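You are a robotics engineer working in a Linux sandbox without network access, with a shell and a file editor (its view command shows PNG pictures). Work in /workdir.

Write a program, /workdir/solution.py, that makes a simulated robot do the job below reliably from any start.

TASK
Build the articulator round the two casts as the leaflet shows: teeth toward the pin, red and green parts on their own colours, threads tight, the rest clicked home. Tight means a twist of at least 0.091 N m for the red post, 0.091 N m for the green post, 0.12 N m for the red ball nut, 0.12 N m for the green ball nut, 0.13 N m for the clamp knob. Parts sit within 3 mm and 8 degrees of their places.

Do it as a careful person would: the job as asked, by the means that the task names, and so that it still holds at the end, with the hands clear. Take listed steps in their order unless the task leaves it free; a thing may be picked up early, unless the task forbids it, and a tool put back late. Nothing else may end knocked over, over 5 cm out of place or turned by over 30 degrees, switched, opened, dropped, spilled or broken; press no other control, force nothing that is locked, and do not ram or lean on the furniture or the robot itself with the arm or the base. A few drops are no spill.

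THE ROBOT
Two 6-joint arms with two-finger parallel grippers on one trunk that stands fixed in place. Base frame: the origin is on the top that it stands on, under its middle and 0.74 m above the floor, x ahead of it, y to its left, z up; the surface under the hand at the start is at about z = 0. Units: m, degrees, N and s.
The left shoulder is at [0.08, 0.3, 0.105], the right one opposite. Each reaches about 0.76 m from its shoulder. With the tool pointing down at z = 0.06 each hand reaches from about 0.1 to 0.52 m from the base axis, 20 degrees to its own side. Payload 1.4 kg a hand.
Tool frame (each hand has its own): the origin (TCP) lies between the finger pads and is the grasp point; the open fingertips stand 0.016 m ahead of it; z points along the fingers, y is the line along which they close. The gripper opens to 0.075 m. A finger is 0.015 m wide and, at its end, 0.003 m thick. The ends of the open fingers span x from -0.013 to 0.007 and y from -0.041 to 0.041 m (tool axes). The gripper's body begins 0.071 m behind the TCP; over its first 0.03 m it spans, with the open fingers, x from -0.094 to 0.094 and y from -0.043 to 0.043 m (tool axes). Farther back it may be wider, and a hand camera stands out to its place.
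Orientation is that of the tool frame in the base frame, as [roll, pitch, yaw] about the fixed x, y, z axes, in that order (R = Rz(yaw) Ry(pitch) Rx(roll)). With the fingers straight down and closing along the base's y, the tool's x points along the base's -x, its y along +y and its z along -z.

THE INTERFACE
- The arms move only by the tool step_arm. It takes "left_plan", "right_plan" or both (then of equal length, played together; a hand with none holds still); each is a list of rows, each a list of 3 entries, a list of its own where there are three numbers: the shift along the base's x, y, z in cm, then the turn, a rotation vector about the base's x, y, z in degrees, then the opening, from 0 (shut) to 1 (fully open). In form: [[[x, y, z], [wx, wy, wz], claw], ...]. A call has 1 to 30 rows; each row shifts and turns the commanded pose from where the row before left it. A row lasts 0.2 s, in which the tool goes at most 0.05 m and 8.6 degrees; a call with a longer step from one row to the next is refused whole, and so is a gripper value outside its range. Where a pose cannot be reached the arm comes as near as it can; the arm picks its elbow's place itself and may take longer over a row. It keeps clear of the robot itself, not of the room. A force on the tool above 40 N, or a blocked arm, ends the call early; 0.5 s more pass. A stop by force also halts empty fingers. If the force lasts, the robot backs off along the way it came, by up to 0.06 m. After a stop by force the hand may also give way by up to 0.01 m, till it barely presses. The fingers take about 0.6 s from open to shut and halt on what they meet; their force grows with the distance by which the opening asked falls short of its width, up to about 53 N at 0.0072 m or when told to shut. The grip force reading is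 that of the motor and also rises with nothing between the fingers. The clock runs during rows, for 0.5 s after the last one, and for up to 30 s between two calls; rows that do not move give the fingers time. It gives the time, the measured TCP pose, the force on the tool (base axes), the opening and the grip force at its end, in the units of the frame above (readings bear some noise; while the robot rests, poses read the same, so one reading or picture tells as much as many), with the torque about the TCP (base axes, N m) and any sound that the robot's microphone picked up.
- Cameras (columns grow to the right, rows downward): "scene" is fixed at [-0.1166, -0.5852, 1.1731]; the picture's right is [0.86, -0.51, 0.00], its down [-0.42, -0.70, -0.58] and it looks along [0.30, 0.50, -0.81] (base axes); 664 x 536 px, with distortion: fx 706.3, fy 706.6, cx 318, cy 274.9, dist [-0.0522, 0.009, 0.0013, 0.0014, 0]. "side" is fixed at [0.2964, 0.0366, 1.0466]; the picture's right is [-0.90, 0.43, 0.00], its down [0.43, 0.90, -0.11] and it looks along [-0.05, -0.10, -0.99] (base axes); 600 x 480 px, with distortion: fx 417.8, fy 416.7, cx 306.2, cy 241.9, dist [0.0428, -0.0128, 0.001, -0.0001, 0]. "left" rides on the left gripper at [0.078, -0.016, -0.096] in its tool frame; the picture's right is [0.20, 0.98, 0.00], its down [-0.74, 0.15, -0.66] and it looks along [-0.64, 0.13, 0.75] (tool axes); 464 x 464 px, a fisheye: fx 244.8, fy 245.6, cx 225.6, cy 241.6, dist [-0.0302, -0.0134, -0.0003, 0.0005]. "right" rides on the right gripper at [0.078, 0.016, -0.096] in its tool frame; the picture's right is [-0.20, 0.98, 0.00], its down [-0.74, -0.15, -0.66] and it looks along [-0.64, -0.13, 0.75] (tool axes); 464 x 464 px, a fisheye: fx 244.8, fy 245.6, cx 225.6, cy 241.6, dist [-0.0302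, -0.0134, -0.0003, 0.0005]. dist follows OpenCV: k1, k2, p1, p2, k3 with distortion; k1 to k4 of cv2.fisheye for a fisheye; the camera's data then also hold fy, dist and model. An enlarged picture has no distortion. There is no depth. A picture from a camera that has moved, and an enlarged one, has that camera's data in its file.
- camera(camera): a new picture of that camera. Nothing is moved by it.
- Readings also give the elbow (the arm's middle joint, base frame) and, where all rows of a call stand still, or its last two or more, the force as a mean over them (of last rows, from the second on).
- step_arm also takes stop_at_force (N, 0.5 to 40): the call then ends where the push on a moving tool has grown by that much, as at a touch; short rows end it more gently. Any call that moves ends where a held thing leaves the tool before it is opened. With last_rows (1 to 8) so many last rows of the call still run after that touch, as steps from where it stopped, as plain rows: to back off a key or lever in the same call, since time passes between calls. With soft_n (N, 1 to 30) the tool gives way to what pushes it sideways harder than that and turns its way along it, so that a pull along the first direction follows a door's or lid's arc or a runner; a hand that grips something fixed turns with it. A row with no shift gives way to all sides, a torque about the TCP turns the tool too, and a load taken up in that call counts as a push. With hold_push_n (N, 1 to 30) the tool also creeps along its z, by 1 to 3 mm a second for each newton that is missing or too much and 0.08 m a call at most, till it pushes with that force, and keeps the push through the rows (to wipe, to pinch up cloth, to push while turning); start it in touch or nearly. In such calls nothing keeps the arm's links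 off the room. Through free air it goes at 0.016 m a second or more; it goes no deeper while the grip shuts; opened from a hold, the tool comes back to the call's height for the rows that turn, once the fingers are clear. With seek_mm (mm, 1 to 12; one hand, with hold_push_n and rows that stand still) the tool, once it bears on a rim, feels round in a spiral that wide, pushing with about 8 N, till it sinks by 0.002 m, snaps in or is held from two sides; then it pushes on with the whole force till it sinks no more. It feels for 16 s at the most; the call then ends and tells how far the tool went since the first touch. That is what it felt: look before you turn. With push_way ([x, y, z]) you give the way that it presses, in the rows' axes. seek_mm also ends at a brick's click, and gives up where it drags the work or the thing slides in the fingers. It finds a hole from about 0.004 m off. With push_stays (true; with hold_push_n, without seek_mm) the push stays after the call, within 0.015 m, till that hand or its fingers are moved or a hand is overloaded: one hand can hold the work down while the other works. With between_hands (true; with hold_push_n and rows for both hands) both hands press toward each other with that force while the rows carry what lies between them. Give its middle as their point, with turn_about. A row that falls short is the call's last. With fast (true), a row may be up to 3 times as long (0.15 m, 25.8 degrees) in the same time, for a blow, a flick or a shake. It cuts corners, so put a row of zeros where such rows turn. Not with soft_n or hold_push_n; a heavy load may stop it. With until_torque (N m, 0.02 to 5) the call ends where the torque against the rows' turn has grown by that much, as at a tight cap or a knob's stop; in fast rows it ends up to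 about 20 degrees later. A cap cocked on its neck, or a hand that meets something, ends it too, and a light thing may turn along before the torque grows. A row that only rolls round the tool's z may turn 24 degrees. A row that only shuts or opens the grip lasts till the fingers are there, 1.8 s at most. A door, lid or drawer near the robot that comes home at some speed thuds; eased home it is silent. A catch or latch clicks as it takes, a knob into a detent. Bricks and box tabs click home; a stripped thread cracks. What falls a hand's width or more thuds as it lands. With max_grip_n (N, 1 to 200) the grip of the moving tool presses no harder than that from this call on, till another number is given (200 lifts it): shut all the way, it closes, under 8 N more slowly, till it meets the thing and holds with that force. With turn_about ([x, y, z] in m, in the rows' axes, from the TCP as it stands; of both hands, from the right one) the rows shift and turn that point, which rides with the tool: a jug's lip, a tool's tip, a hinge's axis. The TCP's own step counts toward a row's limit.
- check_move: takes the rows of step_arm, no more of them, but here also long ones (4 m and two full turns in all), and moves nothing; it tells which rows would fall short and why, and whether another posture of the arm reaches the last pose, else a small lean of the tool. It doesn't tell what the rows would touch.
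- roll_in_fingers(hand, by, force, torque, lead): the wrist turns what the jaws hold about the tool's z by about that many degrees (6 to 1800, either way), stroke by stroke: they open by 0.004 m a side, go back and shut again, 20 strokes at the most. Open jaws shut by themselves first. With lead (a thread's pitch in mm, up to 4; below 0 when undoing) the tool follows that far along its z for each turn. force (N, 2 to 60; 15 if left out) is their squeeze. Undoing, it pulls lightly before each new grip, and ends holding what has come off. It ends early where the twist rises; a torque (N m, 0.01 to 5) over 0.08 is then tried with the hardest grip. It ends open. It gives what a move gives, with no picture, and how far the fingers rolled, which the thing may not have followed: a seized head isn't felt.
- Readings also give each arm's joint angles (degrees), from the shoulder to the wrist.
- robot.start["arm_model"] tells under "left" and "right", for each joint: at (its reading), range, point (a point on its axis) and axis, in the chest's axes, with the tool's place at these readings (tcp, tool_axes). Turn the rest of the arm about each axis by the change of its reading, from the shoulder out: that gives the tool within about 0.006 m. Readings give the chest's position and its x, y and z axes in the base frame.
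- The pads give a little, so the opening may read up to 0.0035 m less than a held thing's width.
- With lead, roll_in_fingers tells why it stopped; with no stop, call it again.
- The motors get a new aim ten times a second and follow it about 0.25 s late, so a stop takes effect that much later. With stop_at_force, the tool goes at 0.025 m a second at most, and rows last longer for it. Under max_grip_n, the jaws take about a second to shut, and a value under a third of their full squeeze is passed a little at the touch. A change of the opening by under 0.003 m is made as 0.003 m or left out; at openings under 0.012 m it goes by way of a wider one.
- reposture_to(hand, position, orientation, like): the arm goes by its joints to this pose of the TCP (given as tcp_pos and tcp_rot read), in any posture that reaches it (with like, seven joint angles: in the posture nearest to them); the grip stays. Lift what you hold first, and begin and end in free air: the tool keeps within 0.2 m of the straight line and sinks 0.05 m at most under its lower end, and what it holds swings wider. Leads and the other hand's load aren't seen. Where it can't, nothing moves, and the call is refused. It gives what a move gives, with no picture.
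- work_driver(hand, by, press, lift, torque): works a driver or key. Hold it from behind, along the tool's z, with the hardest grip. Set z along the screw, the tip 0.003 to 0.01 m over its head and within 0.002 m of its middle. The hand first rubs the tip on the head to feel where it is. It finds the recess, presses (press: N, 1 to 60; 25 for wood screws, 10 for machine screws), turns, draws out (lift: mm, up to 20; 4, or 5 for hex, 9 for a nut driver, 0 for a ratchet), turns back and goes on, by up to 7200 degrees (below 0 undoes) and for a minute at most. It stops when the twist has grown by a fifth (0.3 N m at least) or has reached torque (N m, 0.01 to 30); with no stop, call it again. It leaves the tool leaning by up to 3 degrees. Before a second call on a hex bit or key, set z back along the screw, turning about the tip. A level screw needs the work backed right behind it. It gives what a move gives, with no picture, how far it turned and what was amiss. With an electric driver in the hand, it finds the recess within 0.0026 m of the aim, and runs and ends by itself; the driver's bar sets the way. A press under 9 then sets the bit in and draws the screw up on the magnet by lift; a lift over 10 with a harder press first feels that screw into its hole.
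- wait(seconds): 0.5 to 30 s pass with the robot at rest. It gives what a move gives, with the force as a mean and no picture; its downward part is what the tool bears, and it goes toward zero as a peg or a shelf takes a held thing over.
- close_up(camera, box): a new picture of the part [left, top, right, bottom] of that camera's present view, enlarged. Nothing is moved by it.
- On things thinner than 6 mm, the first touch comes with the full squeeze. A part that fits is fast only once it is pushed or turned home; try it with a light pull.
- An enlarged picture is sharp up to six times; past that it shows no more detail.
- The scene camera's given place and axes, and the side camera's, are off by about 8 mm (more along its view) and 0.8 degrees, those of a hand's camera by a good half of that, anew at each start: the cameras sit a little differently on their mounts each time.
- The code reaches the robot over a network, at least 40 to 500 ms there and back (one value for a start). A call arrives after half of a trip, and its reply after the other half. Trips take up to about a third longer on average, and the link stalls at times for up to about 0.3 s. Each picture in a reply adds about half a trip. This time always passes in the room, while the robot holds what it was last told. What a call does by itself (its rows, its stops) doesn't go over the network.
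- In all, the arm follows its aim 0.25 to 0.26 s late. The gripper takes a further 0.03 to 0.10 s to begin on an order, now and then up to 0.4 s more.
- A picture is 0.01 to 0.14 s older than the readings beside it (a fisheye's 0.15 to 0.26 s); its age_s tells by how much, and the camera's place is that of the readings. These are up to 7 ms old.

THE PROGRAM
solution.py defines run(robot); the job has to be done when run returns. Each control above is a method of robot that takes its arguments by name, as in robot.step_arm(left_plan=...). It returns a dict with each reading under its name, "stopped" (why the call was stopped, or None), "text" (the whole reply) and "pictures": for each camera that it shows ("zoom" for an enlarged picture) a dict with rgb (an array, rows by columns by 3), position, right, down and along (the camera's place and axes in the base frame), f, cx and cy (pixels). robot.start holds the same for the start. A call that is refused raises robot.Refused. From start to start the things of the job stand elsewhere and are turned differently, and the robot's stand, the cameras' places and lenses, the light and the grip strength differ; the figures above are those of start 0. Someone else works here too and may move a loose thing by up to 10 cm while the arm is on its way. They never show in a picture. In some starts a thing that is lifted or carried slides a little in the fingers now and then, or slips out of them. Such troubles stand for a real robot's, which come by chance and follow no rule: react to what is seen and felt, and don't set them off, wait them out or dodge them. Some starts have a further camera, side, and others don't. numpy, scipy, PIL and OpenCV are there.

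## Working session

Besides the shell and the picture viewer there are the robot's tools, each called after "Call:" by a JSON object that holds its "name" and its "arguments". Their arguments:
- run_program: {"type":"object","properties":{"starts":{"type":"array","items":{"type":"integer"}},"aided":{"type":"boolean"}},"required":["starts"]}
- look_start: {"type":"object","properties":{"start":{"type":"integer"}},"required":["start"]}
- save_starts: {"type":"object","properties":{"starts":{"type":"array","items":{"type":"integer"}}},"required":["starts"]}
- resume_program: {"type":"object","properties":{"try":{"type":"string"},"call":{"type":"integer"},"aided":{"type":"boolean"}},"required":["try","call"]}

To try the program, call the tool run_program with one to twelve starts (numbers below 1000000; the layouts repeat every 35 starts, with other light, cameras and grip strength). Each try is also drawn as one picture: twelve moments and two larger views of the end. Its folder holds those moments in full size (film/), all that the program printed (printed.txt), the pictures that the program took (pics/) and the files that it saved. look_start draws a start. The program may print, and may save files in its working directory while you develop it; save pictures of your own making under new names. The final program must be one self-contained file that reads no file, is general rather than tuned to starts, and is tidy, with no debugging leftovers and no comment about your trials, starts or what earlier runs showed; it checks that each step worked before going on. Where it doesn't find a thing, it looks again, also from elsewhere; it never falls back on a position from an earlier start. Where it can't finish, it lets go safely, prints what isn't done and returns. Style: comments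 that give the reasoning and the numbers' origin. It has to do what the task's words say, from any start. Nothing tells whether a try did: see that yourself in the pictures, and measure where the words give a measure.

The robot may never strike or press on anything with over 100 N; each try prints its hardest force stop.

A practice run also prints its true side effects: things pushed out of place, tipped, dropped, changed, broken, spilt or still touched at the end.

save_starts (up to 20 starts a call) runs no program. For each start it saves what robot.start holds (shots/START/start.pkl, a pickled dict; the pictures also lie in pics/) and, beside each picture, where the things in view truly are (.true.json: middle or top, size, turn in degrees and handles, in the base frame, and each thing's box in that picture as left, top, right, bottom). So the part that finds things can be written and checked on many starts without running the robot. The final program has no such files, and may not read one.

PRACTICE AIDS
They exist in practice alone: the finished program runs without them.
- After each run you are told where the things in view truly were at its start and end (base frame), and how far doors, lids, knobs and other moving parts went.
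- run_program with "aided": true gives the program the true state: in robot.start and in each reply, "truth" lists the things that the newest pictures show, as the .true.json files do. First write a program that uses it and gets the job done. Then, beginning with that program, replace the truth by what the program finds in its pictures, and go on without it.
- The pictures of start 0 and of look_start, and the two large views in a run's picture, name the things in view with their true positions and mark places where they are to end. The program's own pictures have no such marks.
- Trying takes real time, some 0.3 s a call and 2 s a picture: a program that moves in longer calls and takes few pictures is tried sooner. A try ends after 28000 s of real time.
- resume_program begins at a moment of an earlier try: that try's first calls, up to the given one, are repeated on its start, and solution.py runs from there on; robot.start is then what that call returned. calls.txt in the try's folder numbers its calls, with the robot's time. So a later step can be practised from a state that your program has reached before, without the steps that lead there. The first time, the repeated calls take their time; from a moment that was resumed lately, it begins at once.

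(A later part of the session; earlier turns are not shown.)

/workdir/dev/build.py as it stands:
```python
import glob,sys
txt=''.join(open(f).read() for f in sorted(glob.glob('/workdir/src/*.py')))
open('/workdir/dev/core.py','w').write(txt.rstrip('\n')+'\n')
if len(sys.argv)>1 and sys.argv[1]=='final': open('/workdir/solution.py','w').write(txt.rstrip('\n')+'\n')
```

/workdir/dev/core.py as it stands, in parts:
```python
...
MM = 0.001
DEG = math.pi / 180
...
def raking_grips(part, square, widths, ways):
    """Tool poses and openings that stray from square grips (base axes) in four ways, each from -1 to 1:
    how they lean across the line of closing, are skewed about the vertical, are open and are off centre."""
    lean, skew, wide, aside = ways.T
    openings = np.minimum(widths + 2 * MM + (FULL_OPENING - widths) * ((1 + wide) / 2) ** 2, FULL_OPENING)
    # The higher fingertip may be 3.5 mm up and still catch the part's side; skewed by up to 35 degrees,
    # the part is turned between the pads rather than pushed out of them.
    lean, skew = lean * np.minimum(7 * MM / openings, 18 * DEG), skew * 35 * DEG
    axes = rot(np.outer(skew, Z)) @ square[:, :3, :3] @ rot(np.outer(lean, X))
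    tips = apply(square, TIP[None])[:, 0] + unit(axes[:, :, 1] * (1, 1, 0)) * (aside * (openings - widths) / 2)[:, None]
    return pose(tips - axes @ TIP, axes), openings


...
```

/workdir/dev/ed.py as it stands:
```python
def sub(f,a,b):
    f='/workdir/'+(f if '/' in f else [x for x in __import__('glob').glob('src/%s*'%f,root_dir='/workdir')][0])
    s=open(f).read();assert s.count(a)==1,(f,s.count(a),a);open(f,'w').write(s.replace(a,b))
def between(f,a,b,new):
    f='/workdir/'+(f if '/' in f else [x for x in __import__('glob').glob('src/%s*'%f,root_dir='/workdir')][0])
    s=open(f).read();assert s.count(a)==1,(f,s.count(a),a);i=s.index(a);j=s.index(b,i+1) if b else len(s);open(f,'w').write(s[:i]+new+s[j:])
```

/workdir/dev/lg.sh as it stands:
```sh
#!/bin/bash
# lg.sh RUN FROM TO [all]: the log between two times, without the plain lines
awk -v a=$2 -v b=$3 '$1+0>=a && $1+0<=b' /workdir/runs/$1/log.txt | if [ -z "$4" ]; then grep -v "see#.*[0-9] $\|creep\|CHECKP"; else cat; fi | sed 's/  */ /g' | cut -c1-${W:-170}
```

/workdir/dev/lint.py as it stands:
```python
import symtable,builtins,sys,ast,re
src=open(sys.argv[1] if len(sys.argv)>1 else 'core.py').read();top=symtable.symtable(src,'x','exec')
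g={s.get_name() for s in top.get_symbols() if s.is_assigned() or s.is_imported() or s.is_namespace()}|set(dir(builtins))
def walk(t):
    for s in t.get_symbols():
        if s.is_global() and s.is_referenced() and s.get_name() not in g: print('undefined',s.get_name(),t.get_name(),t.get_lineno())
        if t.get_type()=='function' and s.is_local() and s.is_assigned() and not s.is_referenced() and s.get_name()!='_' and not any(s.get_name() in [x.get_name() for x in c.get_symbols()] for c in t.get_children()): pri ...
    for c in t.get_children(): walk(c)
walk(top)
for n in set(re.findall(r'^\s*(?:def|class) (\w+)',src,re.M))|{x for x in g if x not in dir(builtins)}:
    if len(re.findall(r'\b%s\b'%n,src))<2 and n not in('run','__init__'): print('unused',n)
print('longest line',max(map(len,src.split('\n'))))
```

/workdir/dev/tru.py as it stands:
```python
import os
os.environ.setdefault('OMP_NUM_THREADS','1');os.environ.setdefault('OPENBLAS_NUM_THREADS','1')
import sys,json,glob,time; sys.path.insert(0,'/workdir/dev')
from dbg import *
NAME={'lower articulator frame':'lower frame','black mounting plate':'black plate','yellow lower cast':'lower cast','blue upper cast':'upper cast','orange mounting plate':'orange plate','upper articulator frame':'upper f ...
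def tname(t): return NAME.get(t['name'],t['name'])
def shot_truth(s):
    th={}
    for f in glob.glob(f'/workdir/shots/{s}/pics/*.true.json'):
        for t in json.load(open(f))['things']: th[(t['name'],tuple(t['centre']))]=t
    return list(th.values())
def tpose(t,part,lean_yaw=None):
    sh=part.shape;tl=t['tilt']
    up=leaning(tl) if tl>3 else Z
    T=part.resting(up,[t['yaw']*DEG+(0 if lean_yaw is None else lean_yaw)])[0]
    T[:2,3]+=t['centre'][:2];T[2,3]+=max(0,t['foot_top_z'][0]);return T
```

```bash
cd /workdir && W=170 dev/lg.sh 042_start107 195 225 | grep -v "hardest press" | head -60; cat dev/har.py | head -80
```

```text
 200.5 set_grip = w16.8 F58
 209.9 regain right moved [0.0 0.2 -0.1 -0.8 -0.1 0.0] lead was [-0.5 2.3 1.0 -0.8 -1.3 -0.1] now [-0.0 -0.2 0.1 0.8 0.1 -0.0] 0.8s
 209.9 travel = right p[311.4 99.5 61.1] F[0.1 0.4 0.3] Mz-0.05 w16.8
 209.9 see_articulator = right True yaw -88.7
 212.2 >> the right forearm leant on something, up to 38 N
 213.0 >> the right forearm leant on something, up to 38 N
 213.0 >> stopped in row 1 (right hand): the force on the tool passed its limit at 40 N (the readings are from after the stop); the commanded pose is now the measured one
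 214.8 >> the right forearm leant on something, up to 10 N
 214.8 find green ball nut
 221.6 >> heard: thud
from tru import *
import zlib,traceback,functools
G=dict(robot=None,calls=0,clock=0,n=0,log=None,truth={},depth=0,pics=True)
def log(*a):
    G['log'].write('%6.1f %s%s\n'%(G['clock'],' '*G['depth'],' '.join(str(x) for x in a)));G['log'].flush()
def f1(v): return '['+' '.join('%.1f'%x for x in np.ravel(v))+']'
class Proxy:
    def __getstate__(s): return {}
    def __setstate__(s,d): pass
    def __getattr__(s,n):
        if n.startswith('__'): raise AttributeError(n)
        a=getattr(G['robot'],n)
        if n in('start','Refused'): return a
        def call(**k):
            G['calls']+=1;r=a(**k)
            G['clock']=r.get('clock',G['clock']) or G['clock']
            if n=='close_up': G['piccall']=G['calls']
            if 'truth' in r: G['last_truth']=r['truth']
            if n not in('close_up','camera','check_move'):
              for l in r['text'].split('\n'):
                if l.strip() and not any(l.startswith(x) for x in('clock','left_','right_','chest')) and 'joints allow' not in l and 'stops so far' not in l: log('>>',l[:300])
            return r
        return call
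def true_all():
    out={}
    for c in('scene','side','left','right'):
        if c in G['robot'].start['pictures'] or G.get('resumed'):
            try: r=Proxy().camera(camera=c)
            except Exception: continue
            for t in r.get('truth',[]): out[(t['name'],tuple(np.round(t['centre'],2)))]=t
            if G.get('quick',True) and c=='side': break
    return list(out.values())
def true_rel(name):
    if not G['aided']: return
    th=true_all();F=[t for t in th if tname(t)=='lower frame']
    if not F: return
    F=F[0];sh=G['job'].bench.frame.shape;T=pose(F['centre'],rot(Z*F['yaw']*DEG))@pose(-sh.middle);T[2,3]=0
    for t in th:
        if tname(t)==name: log('TRUE',name,'rel',f1(apply(inv(T),t['centre'])/MM),'yaw %.0f tilt %.0f'%(wrapped((t['yaw']-F['yaw'])*DEG)/DEG,t['tilt']),'z',f1(np.array(t['foot_top_z'])/MM),'frame',f1(np.array(F['centre'][:2])/MM),F['yaw'])
def wrap(cls,name,before=None,after=None):
    f=getattr(cls,name)
    @functools.wraps(f)
    def g(*a,**k):
        if before:
            m=before(*a,**k)
            if m is not None: log(name,m)
        G['depth']+=1
        try: r=f(*a,**k)
        finally: G['depth']-=1
        if after:
            m=after(r,*a,**k)
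            if m is not None: log(name,'=',m)
        return r
    setattr(cls,name,g)
def nm(b): return getattr(b,'name','finger')
def st(a): return 'p%s F%s Mz%.2f w%.1f'%(f1(a.wrist.T[:3,3]/MM),f1(a.force),a.torque[2],a.width/MM)
def rake_info(B,p,m):
    if m is None: return 'NONE'
    T=p.T@m.take;q=inverse(m.arm.side,T);loc=finger_spheres(m.opening);d=difference(T,p.T@m.held)
    th,ro=B.arm_clearances(m.arm,q[None],loc[None],B.robot_besides(m.arm,m.arm.partner.parking),[p])
    own=(p.shape.distance(apply(m.take,loc[:,:3]))-loc[:,3]).min()
    return '%s tilt %.0f open %.0f/%.0f shift %.1f rot %s own %.1f touch %.1f things %.0f robot %.0f tipz %.1f q%s'%(m.arm.side,angle_between(T[:3,2],-Z)/DEG,m.opening/MM,m.width/MM,np.linalg.norm(apply(T,TIP)-apply(p.T@m.held,TIP))/MM,f1(d[3:]/DEG),own/MM,B.clearance(placed(T,loc)[None],[p])[0]/MM,th[0]/MM,ro[0]/MM,apply(T,TIP)[2]/MM,(q/DEG).round().astype(int))
def install_logging():
    obs=Bench.observe
    def observe(s,view,group,*a,**k):
        B=[b.T for b in group];C=view.T;rej=s.belief.reject;acc=s.belief.accept;info={}
        def note(ok):
            info['su']=s.belief.surprise();info['d']=difference(inv(view.T)@group[0].T,inv(C)@B[0]);info['ok']=ok
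            if G['pics'] and (G.get('phase')!='survey'):
                G['n']+=1
                with open('obs.pkl','ab') as f: pickle.dump((G['n'],G.get('piccall'),view.camera.name,view.camera.neutral,view.T,[(nm(b),b.T) for b in group],B,[(nm(b),b.T) for b in s.bodies() if b not in group],view.focal,view.centre,view.blockers),f)
                cv2.imwrite('ov/%04d.jpg'%G['n'],overlay(view,group,s.bodies(),1,'%d %s %s'%(G['n'],nm(group[0]),'' if ok else 'REJ')),[1,88])
        s.belief.reject=lambda:(note(False),rej());s.belief.accept=lambda:(note(True),acc())
        try: r=obs(s,view,group,*a,**k)
        finally: del s.belief.reject,s.belief.accept
        if G.get('phase')!='survey': log('see#%d'%G['n'],view.camera.name[:2],nm(group[0]),'-' if r is None else '%.2f'%r,'su%.1f'%info['su'],'d%s %.1f'%(f1(C[:3,:3]@info['d'][:3]/MM),np.linalg.norm(info['d'][3:])/DEG),'' if info['ok'] else 'REJ')
        return r
    Bench.observe=observe
    wrap(Bench,'admit',before=lambda s,v,p,T,sc:'%s %s %.2f at %s'%(v.camera.name,p.name,sc,f1(apply(T,p.shape.middle)/MM)))
    pm=core.plan_move
```

```bash
cd /workdir && cat > tmp/e_skew.py <<'EOF'
import sys;sys.path.insert(0,'/workdir/dev')
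from ed import *
sub('66','''    # The higher fingertip may be 3.5 mm up and still catch the part's side; skewed by up to 35 degrees,
    # the part is turned between the pads rather than pushed out of them.
    lean, skew = lean * np.minimum(7 * MM / openings, 18 * DEG), skew * 35 * DEG
''','''    # The higher fingertip may be 3.5 mm up and still catch the part's side. Skewed pads turn a part that is
    # not much wider than they are, but squeeze a wide one out.
    lean, skew = lean * np.minimum(7 * MM / openings, 18 * DEG), skew * np.where(widths < 0.022, 35 * DEG, 8 * DEG)
''')
EOF
python3 tmp/e_skew.py && python3 dev/build.py && python3 dev/build.py final && python3 -c "import solution; print('ok')" && awk 'length>130' solution.py | wc -l && wc -l solution.py && cd dev && python3 lint.py; cd .. ; python3 - <<'EOF'
import sys;sys.path.insert(0,'/workdir')
import solution as s, numpy as np, inspect
print([n for n in dir(s) if 'kit' in n.lower() or 'parts' in n.lower()])
EOF
cat dev/rk.py | head -50
```

```text
ok
0
3148 solution.py
unused local sides lathe 345
unused local side horseshoe 504
unused local k horseshoe 504
unused local uu steps 1007
unused local uv steps 1007
unused local vv steps 1007
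unused local tolerance fit 1197
unused local times follow 1419
unused local start sink 1489
unused local rest ease_off 1499
unused local middle look_alikes 1617
unused local turns look_alikes 1617
unused local others reconsider 1858
unused local grey search 1899
unused local tips plan_route 2273
unused local spheres plan_viewpoint 2328
unused local view see 2479
longest line 130
['kit', 'wide_parts']
from ck import *
from drop import stage
for ck,k in (('030_start11',14),('037_start42',6),('032_start17',10),('037_start61',8),('037_start67',7)):
    job=load(ck+'/ck_01');B=job.bench;p=B.parts[k]
    for seed in range(2):
        t=time.process_time();m=plan_raking(B,p,seed);print(ck,p.name,rake_info(B,p,m),'%.1fs'%(time.process_time()-t),flush=True)
job=load('031_start2/ck_01');B=job.bench;stage(job,5);p=B.parts[5]
for up in (90,108):
  for yaw in (160,200):
    T=p.resting(leaning(up),[yaw*DEG])[0];p.value=B.frame.T@shifted(T,(0.051,0.017,0));p.value[2,3]-=lowest_of(p,p.T)
    print(up,yaw,'axis',(inv(B.frame.T)@p.T)[:3,2],'gap %.1f'%(B.frame.shape.distance(apply(inv(B.frame.T)@p.T,p.shape.spheres[:,:3])).min()/MM),grip_prices(B,p,p.T,DRAW)[0].min(),rake_info(B,p,plan_raking(B,p,0)))
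```

```bash
cd /workdir && diff <(cat tmp/solution_040.py) solution.py
```

```text
2037c2037,2039
< Move = namedtuple("Move", "arm take width place final")  # take: the grip; place: the part's pose after it
---
> # take: the tool's pose, in the part's axes, as the fingers shut from opening to width; held: the same once
> # they have. place: the tool's pose for letting go, which is at the part's seat if the move is final.
> Move = namedtuple("Move", "arm take opening width held place final")
2055c2057,2062
< def tool_prices(bench, arm, part, places, grips, widths, lift, exact=True):
---
> def level_grips(part, places):
>     """For each of a part's poses, which of its grips have both pads at about the same height."""
>     return np.abs(places[:, 2, :3] @ part.grips.pose[:, :3, 1].T) < (0.2 if part.spins == ROUND else 0.75)
> 
> 
> def tool_prices(bench, arm, part, places, grips, widths, lift, exact=True, play=FINGER_PLAY):
2083,2084c2090,2091
<         price[(np.minimum(touch, beside) < 0.6 * MM) | (own < FINGER_PLAY - 1.5 * MM) | (bulk < 3 * MM)
<               | (robot < -6 * MM)] = np.inf
---
>         price += 6 * ramp(own, FINGER_PLAY - 1.5 * MM, -1.5 * MM) ** 2
>         price[(np.minimum(touch, beside) < 0.6 * MM) | (own < play - 1.5 * MM) | (bulk < 3 * MM) | (robot < -6 * MM)] = np.inf
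2089c2096
< def grip_prices(bench, part, T, lift, wanted=None, exact=True):
---
> def grip_prices(bench, part, T, lift, exact=True):
2092a2100
>     spin, grip = np.nonzero(level_grips(part, places))
2094,2097d2101
<         asked = np.ones(prices.shape[1:], bool) if wanted is None else np.tile(wanted[number], (len(places), 1))
<         # The pads must close on the part's sides at about the same height.
<         asked &= np.abs(places[:, 2, :3] @ grips.pose[:, :3, 1].T) < (0.2 if part.spins == ROUND else 0.75)
<         spin, grip = np.nonzero(asked)
2144a2149,2153
> def allowed_to(arm, T, opening):
>     """Whether the robot would let a hand come straight down to a pose."""
>     return arm.would_pass(inverse_leaning(arm.side, shifted(T, np.outer((0.05, 0.025, 0), Z))), opening)
> 
> 
2153,2155c2162
<         tools = shifted(places[number, grip] @ part.grips.pose[grip], np.outer((0.05, 0.025, 0), Z))
<         arm = bench.arms[number]
<         if arm.would_pass(inverse_leaning(arm.side, tools), opening_for(part.grips.width[grip])):
---
>         if allowed_to(bench.arms[number], places[number, grip] @ part.grips.pose[grip], opening_for(part.grips.width[grip])):
2169,2170c2176,2177
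<         return Move(bench.arms[arm], inv(part.T) @ start_poses[arm, grip] @ grips.pose[grip], grips.width[grip],
<                     poses[arm, grip] @ grips.pose[grip], final)
---
>         take, width = inv(part.T) @ start_poses[arm, grip] @ grips.pose[grip], grips.width[grip]
>         return Move(bench.arms[arm], take, opening_for(width), width, take, poses[arm, grip] @ grips.pose[grip], final)
2201a2209,2251
> def raking_grips(part, square, widths, ways):
>     """Tool poses and openings that stray from square grips (base axes) in four ways, each from -1 to 1:
>     how they lean across the line of closing, are skewed about the vertical, are open and are off centre."""
>     lean, skew, wide, aside = ways.T
>     openings = np.minimum(widths + 2 * MM + (FULL_OPENING - widths) * ((1 + wide) / 2) ** 2, FULL_OPENING)
>     # The higher fingertip may be 3.5 mm up and still catch the part's side. Skewed pads turn a part that is
>     # not much wider than they are, but squeeze a wide one out.
>     lean, skew = lean * np.minimum(7 * MM / openings, 18 * DEG), skew * np.where(widths < 0.022, 35 * DEG, 8 * DEG)
>     axes = rot(np.outer(skew, Z)) @ square[:, :3, :3] @ rot(np.outer(lean, X))
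>     tips = apply(square, TIP[None])[:, 0] + unit(axes[:, :, 1] * (1, 1, 0)) * (aside * (openings - widths) / 2)[:, None]
>     return pose(tips - axes @ TIP, axes), openings
> 
> 
> def plan_raking(bench, part, seed):
>     """Where no square grip has room, as in a corner or at the foot of an arm, the fingers may come askew,
>     off centre and with no play: as they shut they rake the part into one of its grips. This is the best
>     of some thousand such moves, drawn at random and then varied; or None."""
>     random, places, options = np.random.default_rng(seed), spun(part, part.T), []
>     spin, grip = np.nonzero(level_grips(part, places) & (places[:, 2, :3] @ part.grips.pose[:, :3, 2].T < -0.3))
>     squares, widths = places[spin] @ part.grips.pose[grip], part.grips.width[grip]
>     for arm in bench.arms if len(spin) else ():
>         which, ways = random.integers(len(spin), size=4000), random.uniform(-1, 1, (4000, 4))
>         for spread in (0.3, 0.15, 0.0):
>             tools, openings = raking_grips(part, squares[which], widths[which], ways)
>             prices = tool_prices(bench, arm, part, np.tile(part.T, (len(tools), 1, 1)), inv(part.T) @ tools,
>                                  openings - 2 * FINGER_PLAY, DRAW, play=0.0)
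>             prices += part.grips.price[grip[which]] + ways ** 2 @ (1, 3, 0, 1)
>             for k in np.flatnonzero(np.isfinite(prices)):       # nothing else may get between the fingers
>                 shutting = placed(tools[k], finger_spheres(np.linspace(openings[k], widths[which[k]], 4)))
>                 prices[k] += np.inf if bench.clearance(shutting, [part]).min() < 0 else 0
>             best = np.argsort(prices)[:min(20, np.isfinite(prices).sum())]
>             options += [(prices[k], Move(arm, inv(part.T) @ tools[k], openings[k], widths[which[k]],
>                                          inv(part.T) @ squares[which[k]], None, False)) for k in best]
>             if not len(best):
>                 break
>             which = np.repeat(which[best], 25)
>             ways = random.normal(np.repeat(ways[best], 25, 0), spread).clip(-1, 1)
>     for price, move in sorted(options, key=lambda option: option[0])[:40]:
>         if price < DARING or allowed_to(move.arm, part.T @ move.take, move.opening):
>             return move
>     return None
> 
> 
2332c2382
<             return Move(arm, inv(part.value), arm.held_width, place, False)
---
>             return Move(arm, inv(part.value), arm.opening, arm.held_width, inv(part.value), place, False)
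2483c2533
<         arm.opening = float(opening_for(move.width))
---
>         arm.opening = float(move.opening)
2502a2553
>         part.value = part.T @ move.take @ inv(move.held)
2528c2579
<         arm, place = move.arm, move.place @ inv(move.take)
---
>         arm, place = move.arm, move.place @ inv(move.held)
2862a2914
>         self.seeds = itertools.count()                  # so that a random search goes another way each time
2960a3013,3031
>     def rake(self, part):
>         """Gets a part out of a tight place and sets it down where there is room. Tells whether it could try."""
>         bench, seed = self.bench, next(self.seeds)
>         for _ in range(2):                              # the second plan goes by a near look at the gaps round it
>             move = plan_raking(bench, part, seed)
>             if move is None:
>                 return False
>             self.move = move
>             self.approach(move, part)
>             bench.start_afresh()
>             self.see(move.arm.camera, [bench.assembly([part]), [part]], part.T[:3, 3] + square_around(0.045))
>         # With no play to spare, the fingers are lined up before they come beside the part too.
>         over = Z * (top_of(part) - apply(part.T @ move.take, TIP)[2])
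>         self.close_in(move.arm, lambda: shifted(part.T @ move.take, over), TIP, lambda: self.see_part(move.arm, part),
>                       0.9 * MM, 0.01)
>         self.pick(move, part)
>         self.set_down(plan_putting_down(bench, move.arm), part)
>         return True
> 
2975c3046,3047
<             elif part.cramped < 2 or not any(self.carry(other, None) for other in bench.touching(part, 0, 0.03)):
---
>             elif part.cramped < 2 or not (any(self.carry(other, None) for other in bench.touching(part, 0, 0.03))
>                                           or self.rake(part)):
```

```bash
cd /workdir && cp solution.py tmp/solution_043.py && rm -rf tmp/src_043 && cp -r src tmp/src_043
```

```text
(no output)
```

Call:
{"name": "run_program", "arguments": {"starts": [151,142,117,118,119,127,134,136,138,145], "aided": false}}

```text
start 151: the program ran to its end; ended at 3705 s after 2340 calls; force stops 0; side effects: none; picture: runs/043_start151/film.png
truly, at the start (base frame, m): lower articulator frame middle [0.31, -0.08, 0.014], turned -84.0 degrees; black mounting plate middle [0.212, 0.137, 0.007], turned 6.0 degrees; yellow lower cast middle [0.088, 0.136, 0.017], turned 16.0 degrees; blue upper cast middle [0.285, -0.221, 0.021], turned -173.0 degrees; orange mounting plate middle [0.207, -0.242, 0.015], turned -82.0 degrees; cross bar middle [0.459, -0.012, 0.004], turned -46.0 degrees; upper articulator frame middle [0.402, 0.2, 0.01], turned -1.0 degrees; guide pin middle [0.414, -0.354, 0.061], turned -90.0 degrees; pin table middle [0.456, 0.013, 0.01], turned 14.0 degrees; red post middle [0.414, -0.186, 0.05], turned -90.0 degrees; green post middle [0.414, -0.228, 0.05], turned -90.0 degrees; red ball nut middle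 [0.466, -0.251, 0.009], turned 94.0 degrees; green ball nut middle [0.322, -0.327, 0.009], turned -40.0 degrees; clamp knob middle [0.313, 0.076, 0.007], turned -84.0 degrees; joint cap middle [0.569, -0.361, 0.006], turned -178.0 degrees; joint cap middle [0.488, -0.158, 0.006], turned 12.0 degrees
truly, at the end (base frame, m): lower articulator frame middle [0.31, -0.08, 0.014], turned -81.0 degrees; black mounting plate middle [0.315, -0.079, 0.023], turned -82.0 degrees; yellow lower cast middle [0.314, -0.079, 0.041], turned -83.0 degrees; blue upper cast middle [0.314, -0.079, 0.077], turned -85.0 degrees; orange mounting plate middle [0.315, -0.079, 0.108], turned -86.0 degrees; cross bar middle [0.37, -0.07, 0.082], turned -81.0 degrees; upper articulator frame middle [0.312, -0.079, 0.111], turned -82.0 degrees; guide pin middle [0.251, -0.088, 0.078], turned -49.0 degrees; pin table middle [0.251, -0.089, 0.021], turned 12.0 degrees; red post middle [0.363, -0.021, 0.056], turned -60.0 degrees; green post middle [0.378, -0.12, 0.056], turned -64.0 degrees; red ball nut middle [0.363, -0.021, 0.098], turned 148.0 degrees; green ball nut middle [0.378, -0.12, 0.098], turned 158.0 degrees; clamp knob middle [0.315, -0.079, 0.121], turned -123.0 degrees; joint cap middle [0.377, -0.12, 0.119], turned -139.0 degrees; joint cap middle [0.363, -0.021, 0.119], turned 128.0 degrees
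cross bar, attempt 1: the cross bar is not in the fingers
support pin, attempt 1: the arm was stopped
joint cap, attempt 1: the joint cap is not in the fingers
The articulator is built.

start 142: the program ran to its end; ended at 9276 s after 6894 calls; force stops 0; side effects: none; picture: runs/043_start142/film.png
truly, at the start (base frame, m): lower articulator frame middle [0.286, 0.05, 0.014], turned -89.0 degrees; black mounting plate middle [0.254, 0.195, 0.007], turned -19.0 degrees; yellow lower cast middle [0.159, 0.162, 0.017], turned -87.0 degrees; blue upper cast middle [0.132, -0.039, 0.021], turned 34.0 degrees; orange mounting plate middle [0.21, -0.15, 0.015], turned 92.0 degrees; cross bar middle [0.47, 0.032, 0.004], turned 96.0 degrees; upper articulator frame middle [0.403, 0.2, 0.01], turned -90.0 degrees; guide pin middle [0.406, -0.233, 0.061], turned -88.0 degrees; pin table middle [0.488, -0.023, 0.011], turned -130.0 degrees; red post middle [0.4, -0.065, 0.05], turned -88.0 degrees; green post middle [0.402, -0.107, 0.05], turned -88.0 degrees; red ball nut middle [0.294, -0.258, 0.009], turned 173.0 degrees; green ball nut middle [0.497, -0.171, 0.009], turned 52.0 degrees; clamp knob middle [0.5, -0.298, 0.007], turned 134.0 degrees; joint cap middle [0.282, -0.114, 0.006], turned 36.0 degrees; joint cap middle [0.49, -0.074, 0.006], turned -121.0 degrees
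truly, at the end (base frame, m): lower articulator frame middle [0.288, 0.05, 0.014], turned -89.0 degrees; black mounting plate middle [0.293, 0.051, 0.023], turned 91.0 degrees; yellow lower cast middle [0.292, 0.051, 0.041], turned -90.0 degrees; blue upper cast middle [0.292, 0.051, 0.077], turned -92.0 degrees; orange mounting plate middle [0.293, 0.051, 0.108], turned -92.0 degrees; cross bar middle [0.349, 0.052, 0.082], turned 91.0 degrees; upper articulator frame middle [0.29, 0.051, 0.111], turned -89.0 degrees; guide pin middle [0.229, 0.05, 0.078], turned -35.0 degrees; pin table middle [0.229, 0.049, 0.021], turned -144.0 degrees; red post middle [0.348, 0.102, 0.056], turned -30.0 degrees; green post middle [0.35, 0.002, 0.056], turned 140.0 degrees; red ball nut middle [0.348, 0.102, 0.098], turned 140.0 degrees; green ball nut middle [0.35, 0.002, 0.098], turned -167.0 degrees; clamp knob middle [0.293, 0.051, 0.121], turned 158.0 degrees; joint cap middle [0.282, -0.114, 0.006], turned 36.0 degrees; joint cap middle [0.283, -0.17, 0.006], turned -14.0 degrees
black plate, attempt 1: the black plate does not go on
black plate, attempt 2: the black plate does not go on
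black plate, attempt 3: the black plate does not go on
black plate, attempt 4: the black plate does not go on
black plate, attempt 5: the black plate does not go on
black plate, attempt 6: the black plate does not go on
black plate, attempt 7: the black plate is not in the fingers
pin table, attempt 1: the pin table is not where it was
pin table, attempt 2: the pin table is not in the fingers
pin table, attempt 3: the pin table is not where it was
pin table, attempt 4: the pin table is not where it was
pin table, attempt 5: the pin table is not in the fingers
pin table, attempt 6: the pin table is not where it was
pin table, attempt 7: the pin table is not in the fingers
pin table, attempt 8: the pin table is not where it was
pin table, attempt 9: the pin table is not where it was
upper frame, attempt 1: the upper frame is not in the fingers
support pin, attempt 1: no hand can take the support pin
support pin, attempt 2: no hand can take the support pin
support pin, attempt 3: no hand can take the support pin
support pin, attempt 4: no hand can take the support pin
support pin, attempt 5: no hand can take the support pin
support pin, attempt 6: no hand can take the support pin
support pin, attempt 7: no hand can take the support pin
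support pin, attempt 8: the support pin is not where it was
support pin, attempt 9: no hand can take the support pin
support pin, attempt 10: the support pin is nowhere to be seen
Given up: the support pin could not be fitted
Not done: support pin, joint cap, joint cap

start 117: the program ran to its end; ended at 3295 s after 2376 calls; force stops 0; side effects: none; picture: runs/043_start117/film.png
truly, at the start (base frame, m): lower articulator frame middle [0.277, 0.239, 0.014], turned -89.0 degrees; black mounting plate middle [0.213, 0.359, 0.007], turned -104.0 degrees; yellow lower cast middle [0.148, 0.449, 0.017], turned -50.0 degrees; blue upper cast middle [0.249, 0.028, 0.021], turned -95.0 degrees; orange mounting plate middle [0.157, 0.123, 0.015], turned -158.0 degrees; cross bar middle [0.413, 0.266, 0.004], turned -85.0 degrees; upper articulator frame middle [0.365, 0.427, 0.01], turned 89.0 degrees; guide pin middle [0.419, -0.064, 0.061], turned -103.0 degrees; pin table middle [0.491, 0.405, 0.005], turned -45.0 degrees; red post middle [0.457, 0.1, 0.05], turned -103.0 degrees; green post middle [0.447, 0.059, 0.05], turned -103.0 degrees; red ball nut middle [0.324, 0.124, 0.009], turned -44.0 degrees; green ball nut middle [0.498, 0.311, 0.009], turned -44.0 degrees; clamp knob middle [0.419, 0.252, 0.015], turned -154.0 degrees; joint cap middle [0.149, -0.074, 0.006], turned 124.0 degrees; joint cap middle [0.064, 0.124, 0.006], turned -81.0 degrees
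truly, at the end (base frame, m): lower articulator frame middle [0.278, 0.239, 0.014], turned -88.0 degrees; black mounting plate middle [0.283, 0.239, 0.023], turned 91.0 degrees; yellow lower cast middle [0.283, 0.239, 0.041], turned -91.0 degrees; blue upper cast middle [0.283, 0.239, 0.077], turned -92.0 degrees; orange mounting plate middle [0.284, 0.239, 0.108], turned -93.0 degrees; cross bar middle [0.339, 0.241, 0.082], turned -88.0 degrees; upper articulator frame middle [0.281, 0.239, 0.111], turned -88.0 degrees; guide pin middle [0.219, 0.237, 0.078], turned -58.0 degrees; pin table middle [0.219, 0.237, 0.021], turned -6.0 degrees; red post middle [0.338, 0.291, 0.056], turned -91.0 degrees; green post middle [0.341, 0.191, 0.056], turned -93.0 degrees; red ball nut middle [0.338, 0.291, 0.098], turned 91.0 degrees; green ball nut middle [0.341, 0.191, 0.098], turned -142.0 degrees; clamp knob middle [0.284, 0.239, 0.121], turned 126.0 degrees; joint cap middle [0.338, 0.291, 0.119], turned -147.0 degrees; joint cap middle [0.341, 0.191, 0.119], turned 77.0 degrees
cross bar, attempt 1: the cross bar is not in the fingers
clamp knob, attempt 1: the clamp knob is not where it was
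clamp knob, attempt 2: the clamp knob is not where it was
The articulator is built.

start 118: the program ran to its end; ended at 3116 s after 2290 calls; force stops 0; side effects: none; picture: runs/043_start118/film.png
truly, at the start (base frame, m): lower articulator frame middle [0.33, 0.238, 0.014], turned -93.0 degrees; black mounting plate middle [0.09, 0.497, 0.007], turned 142.0 degrees; yellow lower cast middle [0.177, 0.389, 0.017], turned 60.0 degrees; blue upper cast middle [0.183, 0.091, 0.021], turned 101.0 degrees; orange mounting plate middle [0.286, 0.107, 0.015], turned -118.0 degrees; cross bar middle [0.461, 0.271, 0.004], turned -113.0 degrees; upper articulator frame middle [0.391, 0.413, 0.01], turned -89.0 degrees; guide pin middle [0.414, -0.054, 0.061], turned -90.0 degrees; pin table middle [0.161, -0.021, 0.005], turned 69.0 degrees; red post middle [0.414, 0.114, 0.05], turned -90.0 degrees; green post middle [0.414, 0.072, 0.05], turned -90.0 degrees; red ball nut middle [0.202, 0.194, 0.009], turned 178.0 degrees; green ball nut middle [0.495, 0.214, 0.009], turned 149.0 degrees; clamp knob middle [0.449, 0.293, 0.01], turned 115.0 degrees; joint cap middle [0.474, 0.019, 0.006], turned -101.0 degrees; joint cap middle [0.297, 0.036, 0.006], turned -24.0 degrees
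truly, at the end (base frame, m): lower articulator frame middle [0.331, 0.238, 0.014], turned -93.0 degrees; black mounting plate middle [0.336, 0.238, 0.023], turned -94.0 degrees; yellow lower cast middle [0.335, 0.238, 0.041], turned -95.0 degrees; blue upper cast middle [0.335, 0.238, 0.077], turned -96.0 degrees; orange mounting plate middle [0.336, 0.238, 0.108], turned -98.0 degrees; cross bar middle [0.391, 0.235, 0.082], turned -94.0 degrees; upper articulator frame middle [0.333, 0.239, 0.111], turned -94.0 degrees; guide pin middle [0.271, 0.243, 0.078], turned -23.0 degrees; pin table middle [0.272, 0.242, 0.021], turned -20.0 degrees; red post middle [0.394, 0.285, 0.056], turned -63.0 degrees; green post middle [0.389, 0.185, 0.056], turned -63.0 degrees; red ball nut middle [0.394, 0.285, 0.098], turned 111.0 degrees; green ball nut middle [0.389, 0.185, 0.098], turned -122.0 degrees; clamp knob middle [0.336, 0.238, 0.121], turned 30.0 degrees; joint cap middle [0.388, 0.185, 0.119], turned -89.0 degrees; joint cap middle [0.395, 0.285, 0.119], turned 34.0 degrees
lower cast, attempt 1: the lower cast is not where it was
guide pin, attempt 1: the guide pin does not sit on its pegs
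The articulator is built.

start 119: the program ran to its end; ended at 2757 s after 2115 calls; force stops 0; side effects: none; picture: runs/043_start119/film.png
truly, at the start (base frame, m): lower articulator frame middle [0.273, 0.127, 0.014], turned -92.0 degrees; black mounting plate middle [0.169, 0.314, 0.007], turned -57.0 degrees; yellow lower cast middle [0.27, 0.329, 0.017], turned -153.0 degrees; blue upper cast middle [0.118, 0.028, 0.021], turned -68.0 degrees; orange mounting plate middle [0.242, -0.021, 0.015], turned -85.0 degrees; cross bar middle [0.449, 0.086, 0.004], turned 18.0 degrees; upper articulator frame middle [0.415, 0.282, 0.01], turned -91.0 degrees; guide pin middle [0.414, -0.154, 0.061], turned -90.0 degrees; pin table middle [0.434, 0.159, 0.005], turned -174.0 degrees; red post middle [0.414, 0.014, 0.05], turned -90.0 degrees; green post middle [0.414, -0.028, 0.05], turned -90.0 degrees; red ball nut middle [0.373, -0.075, 0.019], turned 165.0 degrees; green ball nut middle [0.465, -0.087, 0.009], turned -152.0 degrees; clamp knob middle [0.299, -0.099, 0.007], turned -180.0 degrees; joint cap middle [0.246, -0.098, 0.006], turned 51.0 degrees; joint cap middle [0.187, -0.14, 0.006], turned -77.0 degrees
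truly, at the end (base frame, m): lower articulator frame middle [0.273, 0.126, 0.014], turned -94.0 degrees; black mounting plate middle [0.278, 0.126, 0.023], turned -95.0 degrees; yellow lower cast middle [0.278, 0.126, 0.041], turned -96.0 degrees; blue upper cast middle [0.278, 0.126, 0.077], turned -98.0 degrees; orange mounting plate middle [0.278, 0.126, 0.108], turned -100.0 degrees; cross bar middle [0.334, 0.122, 0.082], turned -94.0 degrees; upper articulator frame middle [0.276, 0.127, 0.111], turned -95.0 degrees; guide pin middle [0.214, 0.132, 0.078], turned -52.0 degrees; pin table middle [0.215, 0.131, 0.021], turned 25.0 degrees; red post middle [0.338, 0.171, 0.056], turned -9.0 degrees; green post middle [0.33, 0.072, 0.056], turned -77.0 degrees; red ball nut middle [0.338, 0.171, 0.098], turned 87.0 degrees; green ball nut middle [0.33, 0.072, 0.098], turned -73.0 degrees; clamp knob middle [0.278, 0.126, 0.121], turned -179.0 degrees; joint cap middle [0.339, 0.172, 0.119], turned 46.0 degrees; joint cap middle [0.33, 0.072, 0.119], turned 96.0 degrees
black plate, attempt 1: the black plate is not in the fingers
joint cap, attempt 1: the joint cap is not where it was
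The articulator is built.

start 127: the program ran to its end; ended at 3016 s after 2178 calls; force stops 0; side effects: none; picture: runs/043_start127/film.png
truly, at the start (base frame, m): lower articulator frame middle [0.309, 0.132, 0.014], turned -87.0 degrees; black mounting plate middle [0.206, 0.256, 0.007], turned -119.0 degrees; yellow lower cast middle [0.159, 0.403, 0.017], turned 111.0 degrees; blue upper cast middle [0.082, -0.081, 0.021], turned 62.0 degrees; orange mounting plate middle [0.255, -0.026, 0.015], turned -90.0 degrees; cross bar middle [0.488, -0.037, 0.004], turned 97.0 degrees; upper articulator frame middle [0.361, 0.318, 0.01], turned -93.0 degrees; guide pin middle [0.414, -0.154, 0.061], turned -90.0 degrees; pin table middle [0.444, -0.105, 0.01], turned -68.0 degrees; red post middle [0.414, 0.014, 0.05], turned -90.0 degrees; green post middle [0.414, -0.028, 0.05], turned -90.0 degrees; red ball nut middle [0.447, 0.051, 0.009], turned 174.0 degrees; green ball nut middle [0.491, -0.205, 0.009], turned 68.0 degrees; clamp knob middle [0.134, 0.104, 0.007], turned -139.0 degrees; joint cap middle [0.288, -0.094, 0.006], turned -160.0 degrees; joint cap middle [0.467, 0.153, 0.006], turned -98.0 degrees
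truly, at the end (base frame, m): lower articulator frame middle [0.315, 0.132, 0.014], turned -84.0 degrees; black mounting plate middle [0.32, 0.132, 0.023], turned 96.0 degrees; yellow lower cast middle [0.319, 0.132, 0.041], turned -85.0 degrees; blue upper cast middle [0.319, 0.132, 0.077], turned -87.0 degrees; orange mounting plate middle [0.32, 0.132, 0.108], turned -89.0 degrees; cross bar middle [0.375, 0.139, 0.082], turned 96.0 degrees; upper articulator frame middle [0.317, 0.133, 0.111], turned -84.0 degrees; guide pin middle [0.255, 0.127, 0.078], turned -45.0 degrees; pin table middle [0.256, 0.125, 0.021], turned -21.0 degrees; red post middle [0.37, 0.188, 0.056], turned 140.0 degrees; green post middle [0.381, 0.089, 0.056], turned 65.0 degrees; red ball nut middle [0.37, 0.188, 0.098], turned 94.0 degrees; green ball nut middle [0.381, 0.089, 0.098], turned -155.0 degrees; clamp knob middle [0.32, 0.132, 0.121], turned 161.0 degrees; joint cap middle [0.37, 0.188, 0.119], turned -109.0 degrees; joint cap middle [0.38, 0.089, 0.119], turned -57.0 degrees
guide pin, attempt 1: the hand does not go where it is aimed
The articulator is built.

start 134: the program ran to its end; ended at 3746 s after 2111 calls; force stops 0; side effects: none; picture: runs/043_start134/film.png
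truly, at the start (base frame, m): lower articulator frame middle [0.3, -0.07, 0.014], turned -90.0 degrees; black mounting plate middle [0.202, 0.087, 0.007], turned 35.0 degrees; yellow lower cast middle [0.132, 0.171, 0.017], turned 178.0 degrees; blue upper cast middle [0.27, -0.311, 0.021], turned -149.0 degrees; orange mounting plate middle [0.277, -0.213, 0.015], turned -154.0 degrees; cross bar middle [0.456, -0.046, 0.004], turned 136.0 degrees; upper articulator frame middle [0.398, 0.113, 0.01], turned -92.0 degrees; guide pin middle [0.42, -0.352, 0.061], turned -93.0 degrees; pin table middle [0.496, -0.149, 0.005], turned -147.0 degrees; red post middle [0.429, -0.184, 0.05], turned -93.0 degrees; green post middle [0.426, -0.226, 0.05], turned -93.0 degrees; red ball nut middle [0.377, -0.351, 0.019], turned 56.0 degrees; green ball nut middle [0.19, -0.342, 0.009], turned -155.0 degrees; clamp knob middle [0.429, -0.132, 0.007], turned -95.0 degrees; joint cap middle [0.49, -0.405, 0.006], turned 70.0 degrees; joint cap middle [0.189, -0.244, 0.006], turned 134.0 degrees
truly, at the end (base frame, m): lower articulator frame middle [0.3, -0.071, 0.014], turned -86.0 degrees; black mounting plate middle [0.305, -0.07, 0.023], turned -86.0 degrees; yellow lower cast middle [0.304, -0.071, 0.041], turned -87.0 degrees; blue upper cast middle [0.304, -0.07, 0.077], turned -89.0 degrees; orange mounting plate middle [0.305, -0.071, 0.108], turned -90.0 degrees; cross bar middle [0.361, -0.066, 0.082], turned -85.0 degrees; upper articulator frame middle [0.303, -0.07, 0.111], turned -86.0 degrees; guide pin middle [0.241, -0.074, 0.078], turned -40.0 degrees; pin table middle [0.241, -0.075, 0.021], turned 158.0 degrees; red post middle [0.357, -0.016, 0.056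], turned -45.0 degrees; green post middle [0.365, -0.116, 0.056], turned -71.0 degrees; red ball nut middle [0.357, -0.016, 0.098], turned 168.0 degrees; green ball nut middle [0.365, -0.116, 0.098], turned -85.0 degrees; clamp knob middle [0.305, -0.071, 0.121], turned -140.0 degrees; joint cap middle [0.358, -0.016, 0.119], turned 151.0 degrees; joint cap middle [0.365, -0.116, 0.119], turned 68.0 degrees
The articulator is built.

start 136: the program ran to its end; ended at 3096 s after 2239 calls; force stops 0; side effects: none; picture: runs/043_start136/film.png
truly, at the start (base frame, m): lower articulator frame middle [0.265, -0.019, 0.014], turned -91.0 degrees; black mounting plate middle [0.103, 0.042, 0.007], turned -139.0 degrees; yellow lower cast middle [0.192, 0.207, 0.017], turned -5.0 degrees; blue upper cast middle [0.056, -0.149, 0.021], turned -40.0 degrees; orange mounting plate middle [0.415, -0.277, 0.015], turned 170.0 degrees; cross bar middle [0.407, 0.007, 0.004], turned -97.0 degrees; upper articulator frame middle [0.328, 0.174, 0.01], turned -95.0 degrees; guide pin middle [0.339, -0.316, 0.061], turned -88.0 degrees; pin table middle [0.169, -0.144, 0.005], turned -172.0 degrees; red post middle [0.333, -0.148, 0.05], turned -88.0 degrees; green post middle [0.334, -0.19, 0.05], turned -88.0 degrees; red ball nut middle [0.208, 0.081, 0.009], turned -119.0 degrees; green ball nut middle [0.383, 0.03, 0.008], turned 179.0 degrees; clamp knob middle [0.399, -0.365, 0.007], turned -28.0 degrees; joint cap middle [0.398, -0.147, 0.006], turned 116.0 degrees; joint cap middle [0.312, -0.238, 0.016], turned -127.0 degrees
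truly, at the end (base frame, m): lower articulator frame middle [0.267, -0.019, 0.014], turned -91.0 degrees; black mounting plate middle [0.272, -0.02, 0.023], turned 88.0 degrees; yellow lower cast middle [0.272, -0.02, 0.041], turned -94.0 degrees; blue upper cast middle [0.272, -0.02, 0.077], turned -94.0 degrees; orange mounting plate middle [0.272, -0.02, 0.108], turned -96.0 degrees; cross bar middle [0.329, -0.02, 0.082], turned -91.0 degrees; upper articulator frame middle [0.27, -0.019, 0.111], turned -91.0 degrees; guide pin middle [0.208, -0.018, 0.078], turned -23.0 degrees; pin table middle [0.208, -0.018, 0.021], turned -35.0 degrees; red post middle [0.33, 0.029, 0.056], turned 44.0 degrees; green post middle [0.327, -0.071, 0.056], turned -179.0 degrees; red ball nut middle [0.33, 0.029, 0.098], turned 161.0 degrees; green ball nut middle [0.327, -0.071, 0.098], turned 28.0 degrees; clamp knob middle [0.272, -0.02, 0.121], turned 162.0 degrees; joint cap middle [0.33, 0.029, 0.119], turned 14.0 degrees; joint cap middle [0.327, -0.071, 0.119], turned 147.0 degrees
cross bar, attempt 1: the cross bar is not where it was
The articulator is built.

start 138: the program ran to its end; ended at 2993 s after 2302 calls; force stops 0; side effects: none; picture: runs/043_start138/film.png
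truly, at the start (base frame, m): lower articulator frame middle [0.308, -0.013, 0.014], turned 93.0 degrees; black mounting plate middle [0.102, 0.01, 0.007], turned -84.0 degrees; yellow lower cast middle [0.013, 0.121, 0.017], turned -131.0 degrees; blue upper cast middle [0.239, -0.258, 0.021], turned -82.0 degrees; orange mounting plate middle [0.084, -0.084, 0.015], turned -63.0 degrees; cross bar middle [0.424, -0.193, 0.004], turned 82.0 degrees; upper articulator frame middle [0.344, 0.153, 0.01], turned -94.0 degrees; guide pin middle [0.363, -0.321, 0.061], turned -92.0 degrees; pin table middle [0.484, -0.341, 0.005], turned -97.0 degrees; red post middle [0.369, -0.153, 0.05], turned -92.0 degrees; green post middle [0.367, -0.195, 0.05], turned -92.0 degrees; red ball nut middle [0.236, 0.148, 0.009], turned 33.0 degrees; green ball nut middle [0.164, -0.129, 0.009], turned 11.0 degrees; clamp knob middle [0.17, 0.026, 0.007], turned 47.0 degrees; joint cap middle [0.238, -0.119, 0.006], turned 8.0 degrees; joint cap middle [0.37, -0.241, 0.016], turned 138.0 degrees
truly, at the end (base frame, m): lower articulator frame middle [0.303, -0.011, 0.014], turned 95.0 degrees; black mounting plate middle [0.298, -0.011, 0.023], turned -85.0 degrees; yellow lower cast middle [0.298, -0.011, 0.041], turned 94.0 degrees; blue upper cast middle [0.298, -0.011, 0.077], turned 93.0 degrees; orange mounting plate middle [0.298, -0.011, 0.108], turned 91.0 degrees; cross bar middle [0.242, -0.017, 0.082], turned -85.0 degrees; upper articulator frame middle [0.301, -0.011, 0.111], turned 95.0 degrees; guide pin middle [0.362, -0.006, 0.078], turned -51.0 degrees; pin table middle [0.362, -0.006, 0.021], turned -102.0 degrees; red post middle [0.247, -0.067, 0.056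], turned -164.0 degrees; green post middle [0.238, 0.033, 0.056], turned -47.0 degrees; red ball nut middle [0.247, -0.067, 0.098], turned -74.0 degrees; green ball nut middle [0.238, 0.033, 0.098], turned 42.0 degrees; clamp knob middle [0.298, -0.011, 0.121], turned 61.0 degrees; joint cap middle [0.247, -0.066, 0.119], turned -19.0 degrees; joint cap middle [0.238, 0.033, 0.119], turned 152.0 degrees
green ball nut, attempt 1: the fingers have missed the green ball nut
upper frame, attempt 1: the upper frame is not where it was
The articulator is built.

start 145: the program ran to its end; ended at 2847 s after 2119 calls; force stops 0; side effects: none; picture: runs/043_start145/film.png
truly, at the start (base frame, m): lower articulator frame middle [0.3, 0.13, 0.014], turned -90.0 degrees; black mounting plate middle [0.231, 0.249, 0.007], turned -72.0 degrees; yellow lower cast middle [0.176, 0.359, 0.017], turned -92.0 degrees; blue upper cast middle [0.292, -0.099, 0.021], turned -100.0 degrees; orange mounting plate middle [0.142, 0.004, 0.015], turned 80.0 degrees; cross bar middle [0.448, 0.137, 0.004], turned -113.0 degrees; upper articulator frame middle [0.372, 0.319, 0.01], turned -85.0 degrees; guide pin middle [0.411, -0.156, 0.061], turned -92.0 degrees; pin table middle [0.479, -0.21, 0.005], turned -36.0 degrees; red post middle [0.416, 0.012, 0.05], turned -92.0 degrees; green post middle [0.415, -0.03, 0.05], turned -92.0 degrees; red ball nut middle [0.445, 0.042, 0.009], turned -75.0 degrees; green ball nut middle [0.22, 0.017, 0.009], turned 100.0 degrees; clamp knob middle [0.109, -0.122, 0.007], turned 85.0 degrees; joint cap middle [0.49, -0.007, 0.006], turned -102.0 degrees; joint cap middle [0.418, 0.2, 0.006], turned 46.0 degrees
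truly, at the end (base frame, m): lower articulator frame middle [0.301, 0.131, 0.014], turned -91.0 degrees; black mounting plate middle [0.306, 0.13, 0.023], turned 88.0 degrees; yellow lower cast middle [0.305, 0.13, 0.041], turned -93.0 degrees; blue upper cast middle [0.305, 0.13, 0.077], turned -94.0 degrees; orange mounting plate middle [0.306, 0.13, 0.108], turned -96.0 degrees; cross bar middle [0.362, 0.13, 0.082], turned 89.0 degrees; upper articulator frame middle [0.303, 0.131, 0.111], turned -91.0 degrees; guide pin middle [0.241, 0.133, 0.078], turned -49.0 degrees; pin table middle [0.242, 0.132, 0.021], turned 69.0 degrees; red post middle [0.363, 0.179, 0.056], turned -2.0 degrees; green post middle [0.361, 0.079, 0.056], turned -82.0 degrees; red ball nut middle [0.363, 0.179, 0.098], turned 165.0 degrees; green ball nut middle [0.361, 0.079, 0.098], turned -147.0 degrees; clamp knob middle [0.306, 0.13, 0.121], turned 51.0 degrees; joint cap middle [0.363, 0.179, 0.119], turned 139.0 degrees; joint cap middle [0.361, 0.08, 0.119], turned 174.0 degrees
The articulator is built.
```

```bash
cd /workdir && cmp solution.py tmp/solution_043.py && echo same && ls runs/043_start151 runs/043_start151/film && cat runs/043_start151/printed.txt
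```

```text
same
runs/043_start151:
calls.txt
film
film.png
pics
printed.txt
solution.py

runs/043_start151/film:
00_0s.png
01_70s.png
02_160s.png
03_399s.png
04_683s.png
05_944s.png
06_1296s.png
07_1782s.png
08_2312s.png
09_2842s.png
10_3320s.png
11_3705s.png
cross bar, attempt 1: the cross bar is not in the fingers
support pin, attempt 1: the arm was stopped
joint cap, attempt 1: the joint cap is not in the fingers
The articulator is built.
```

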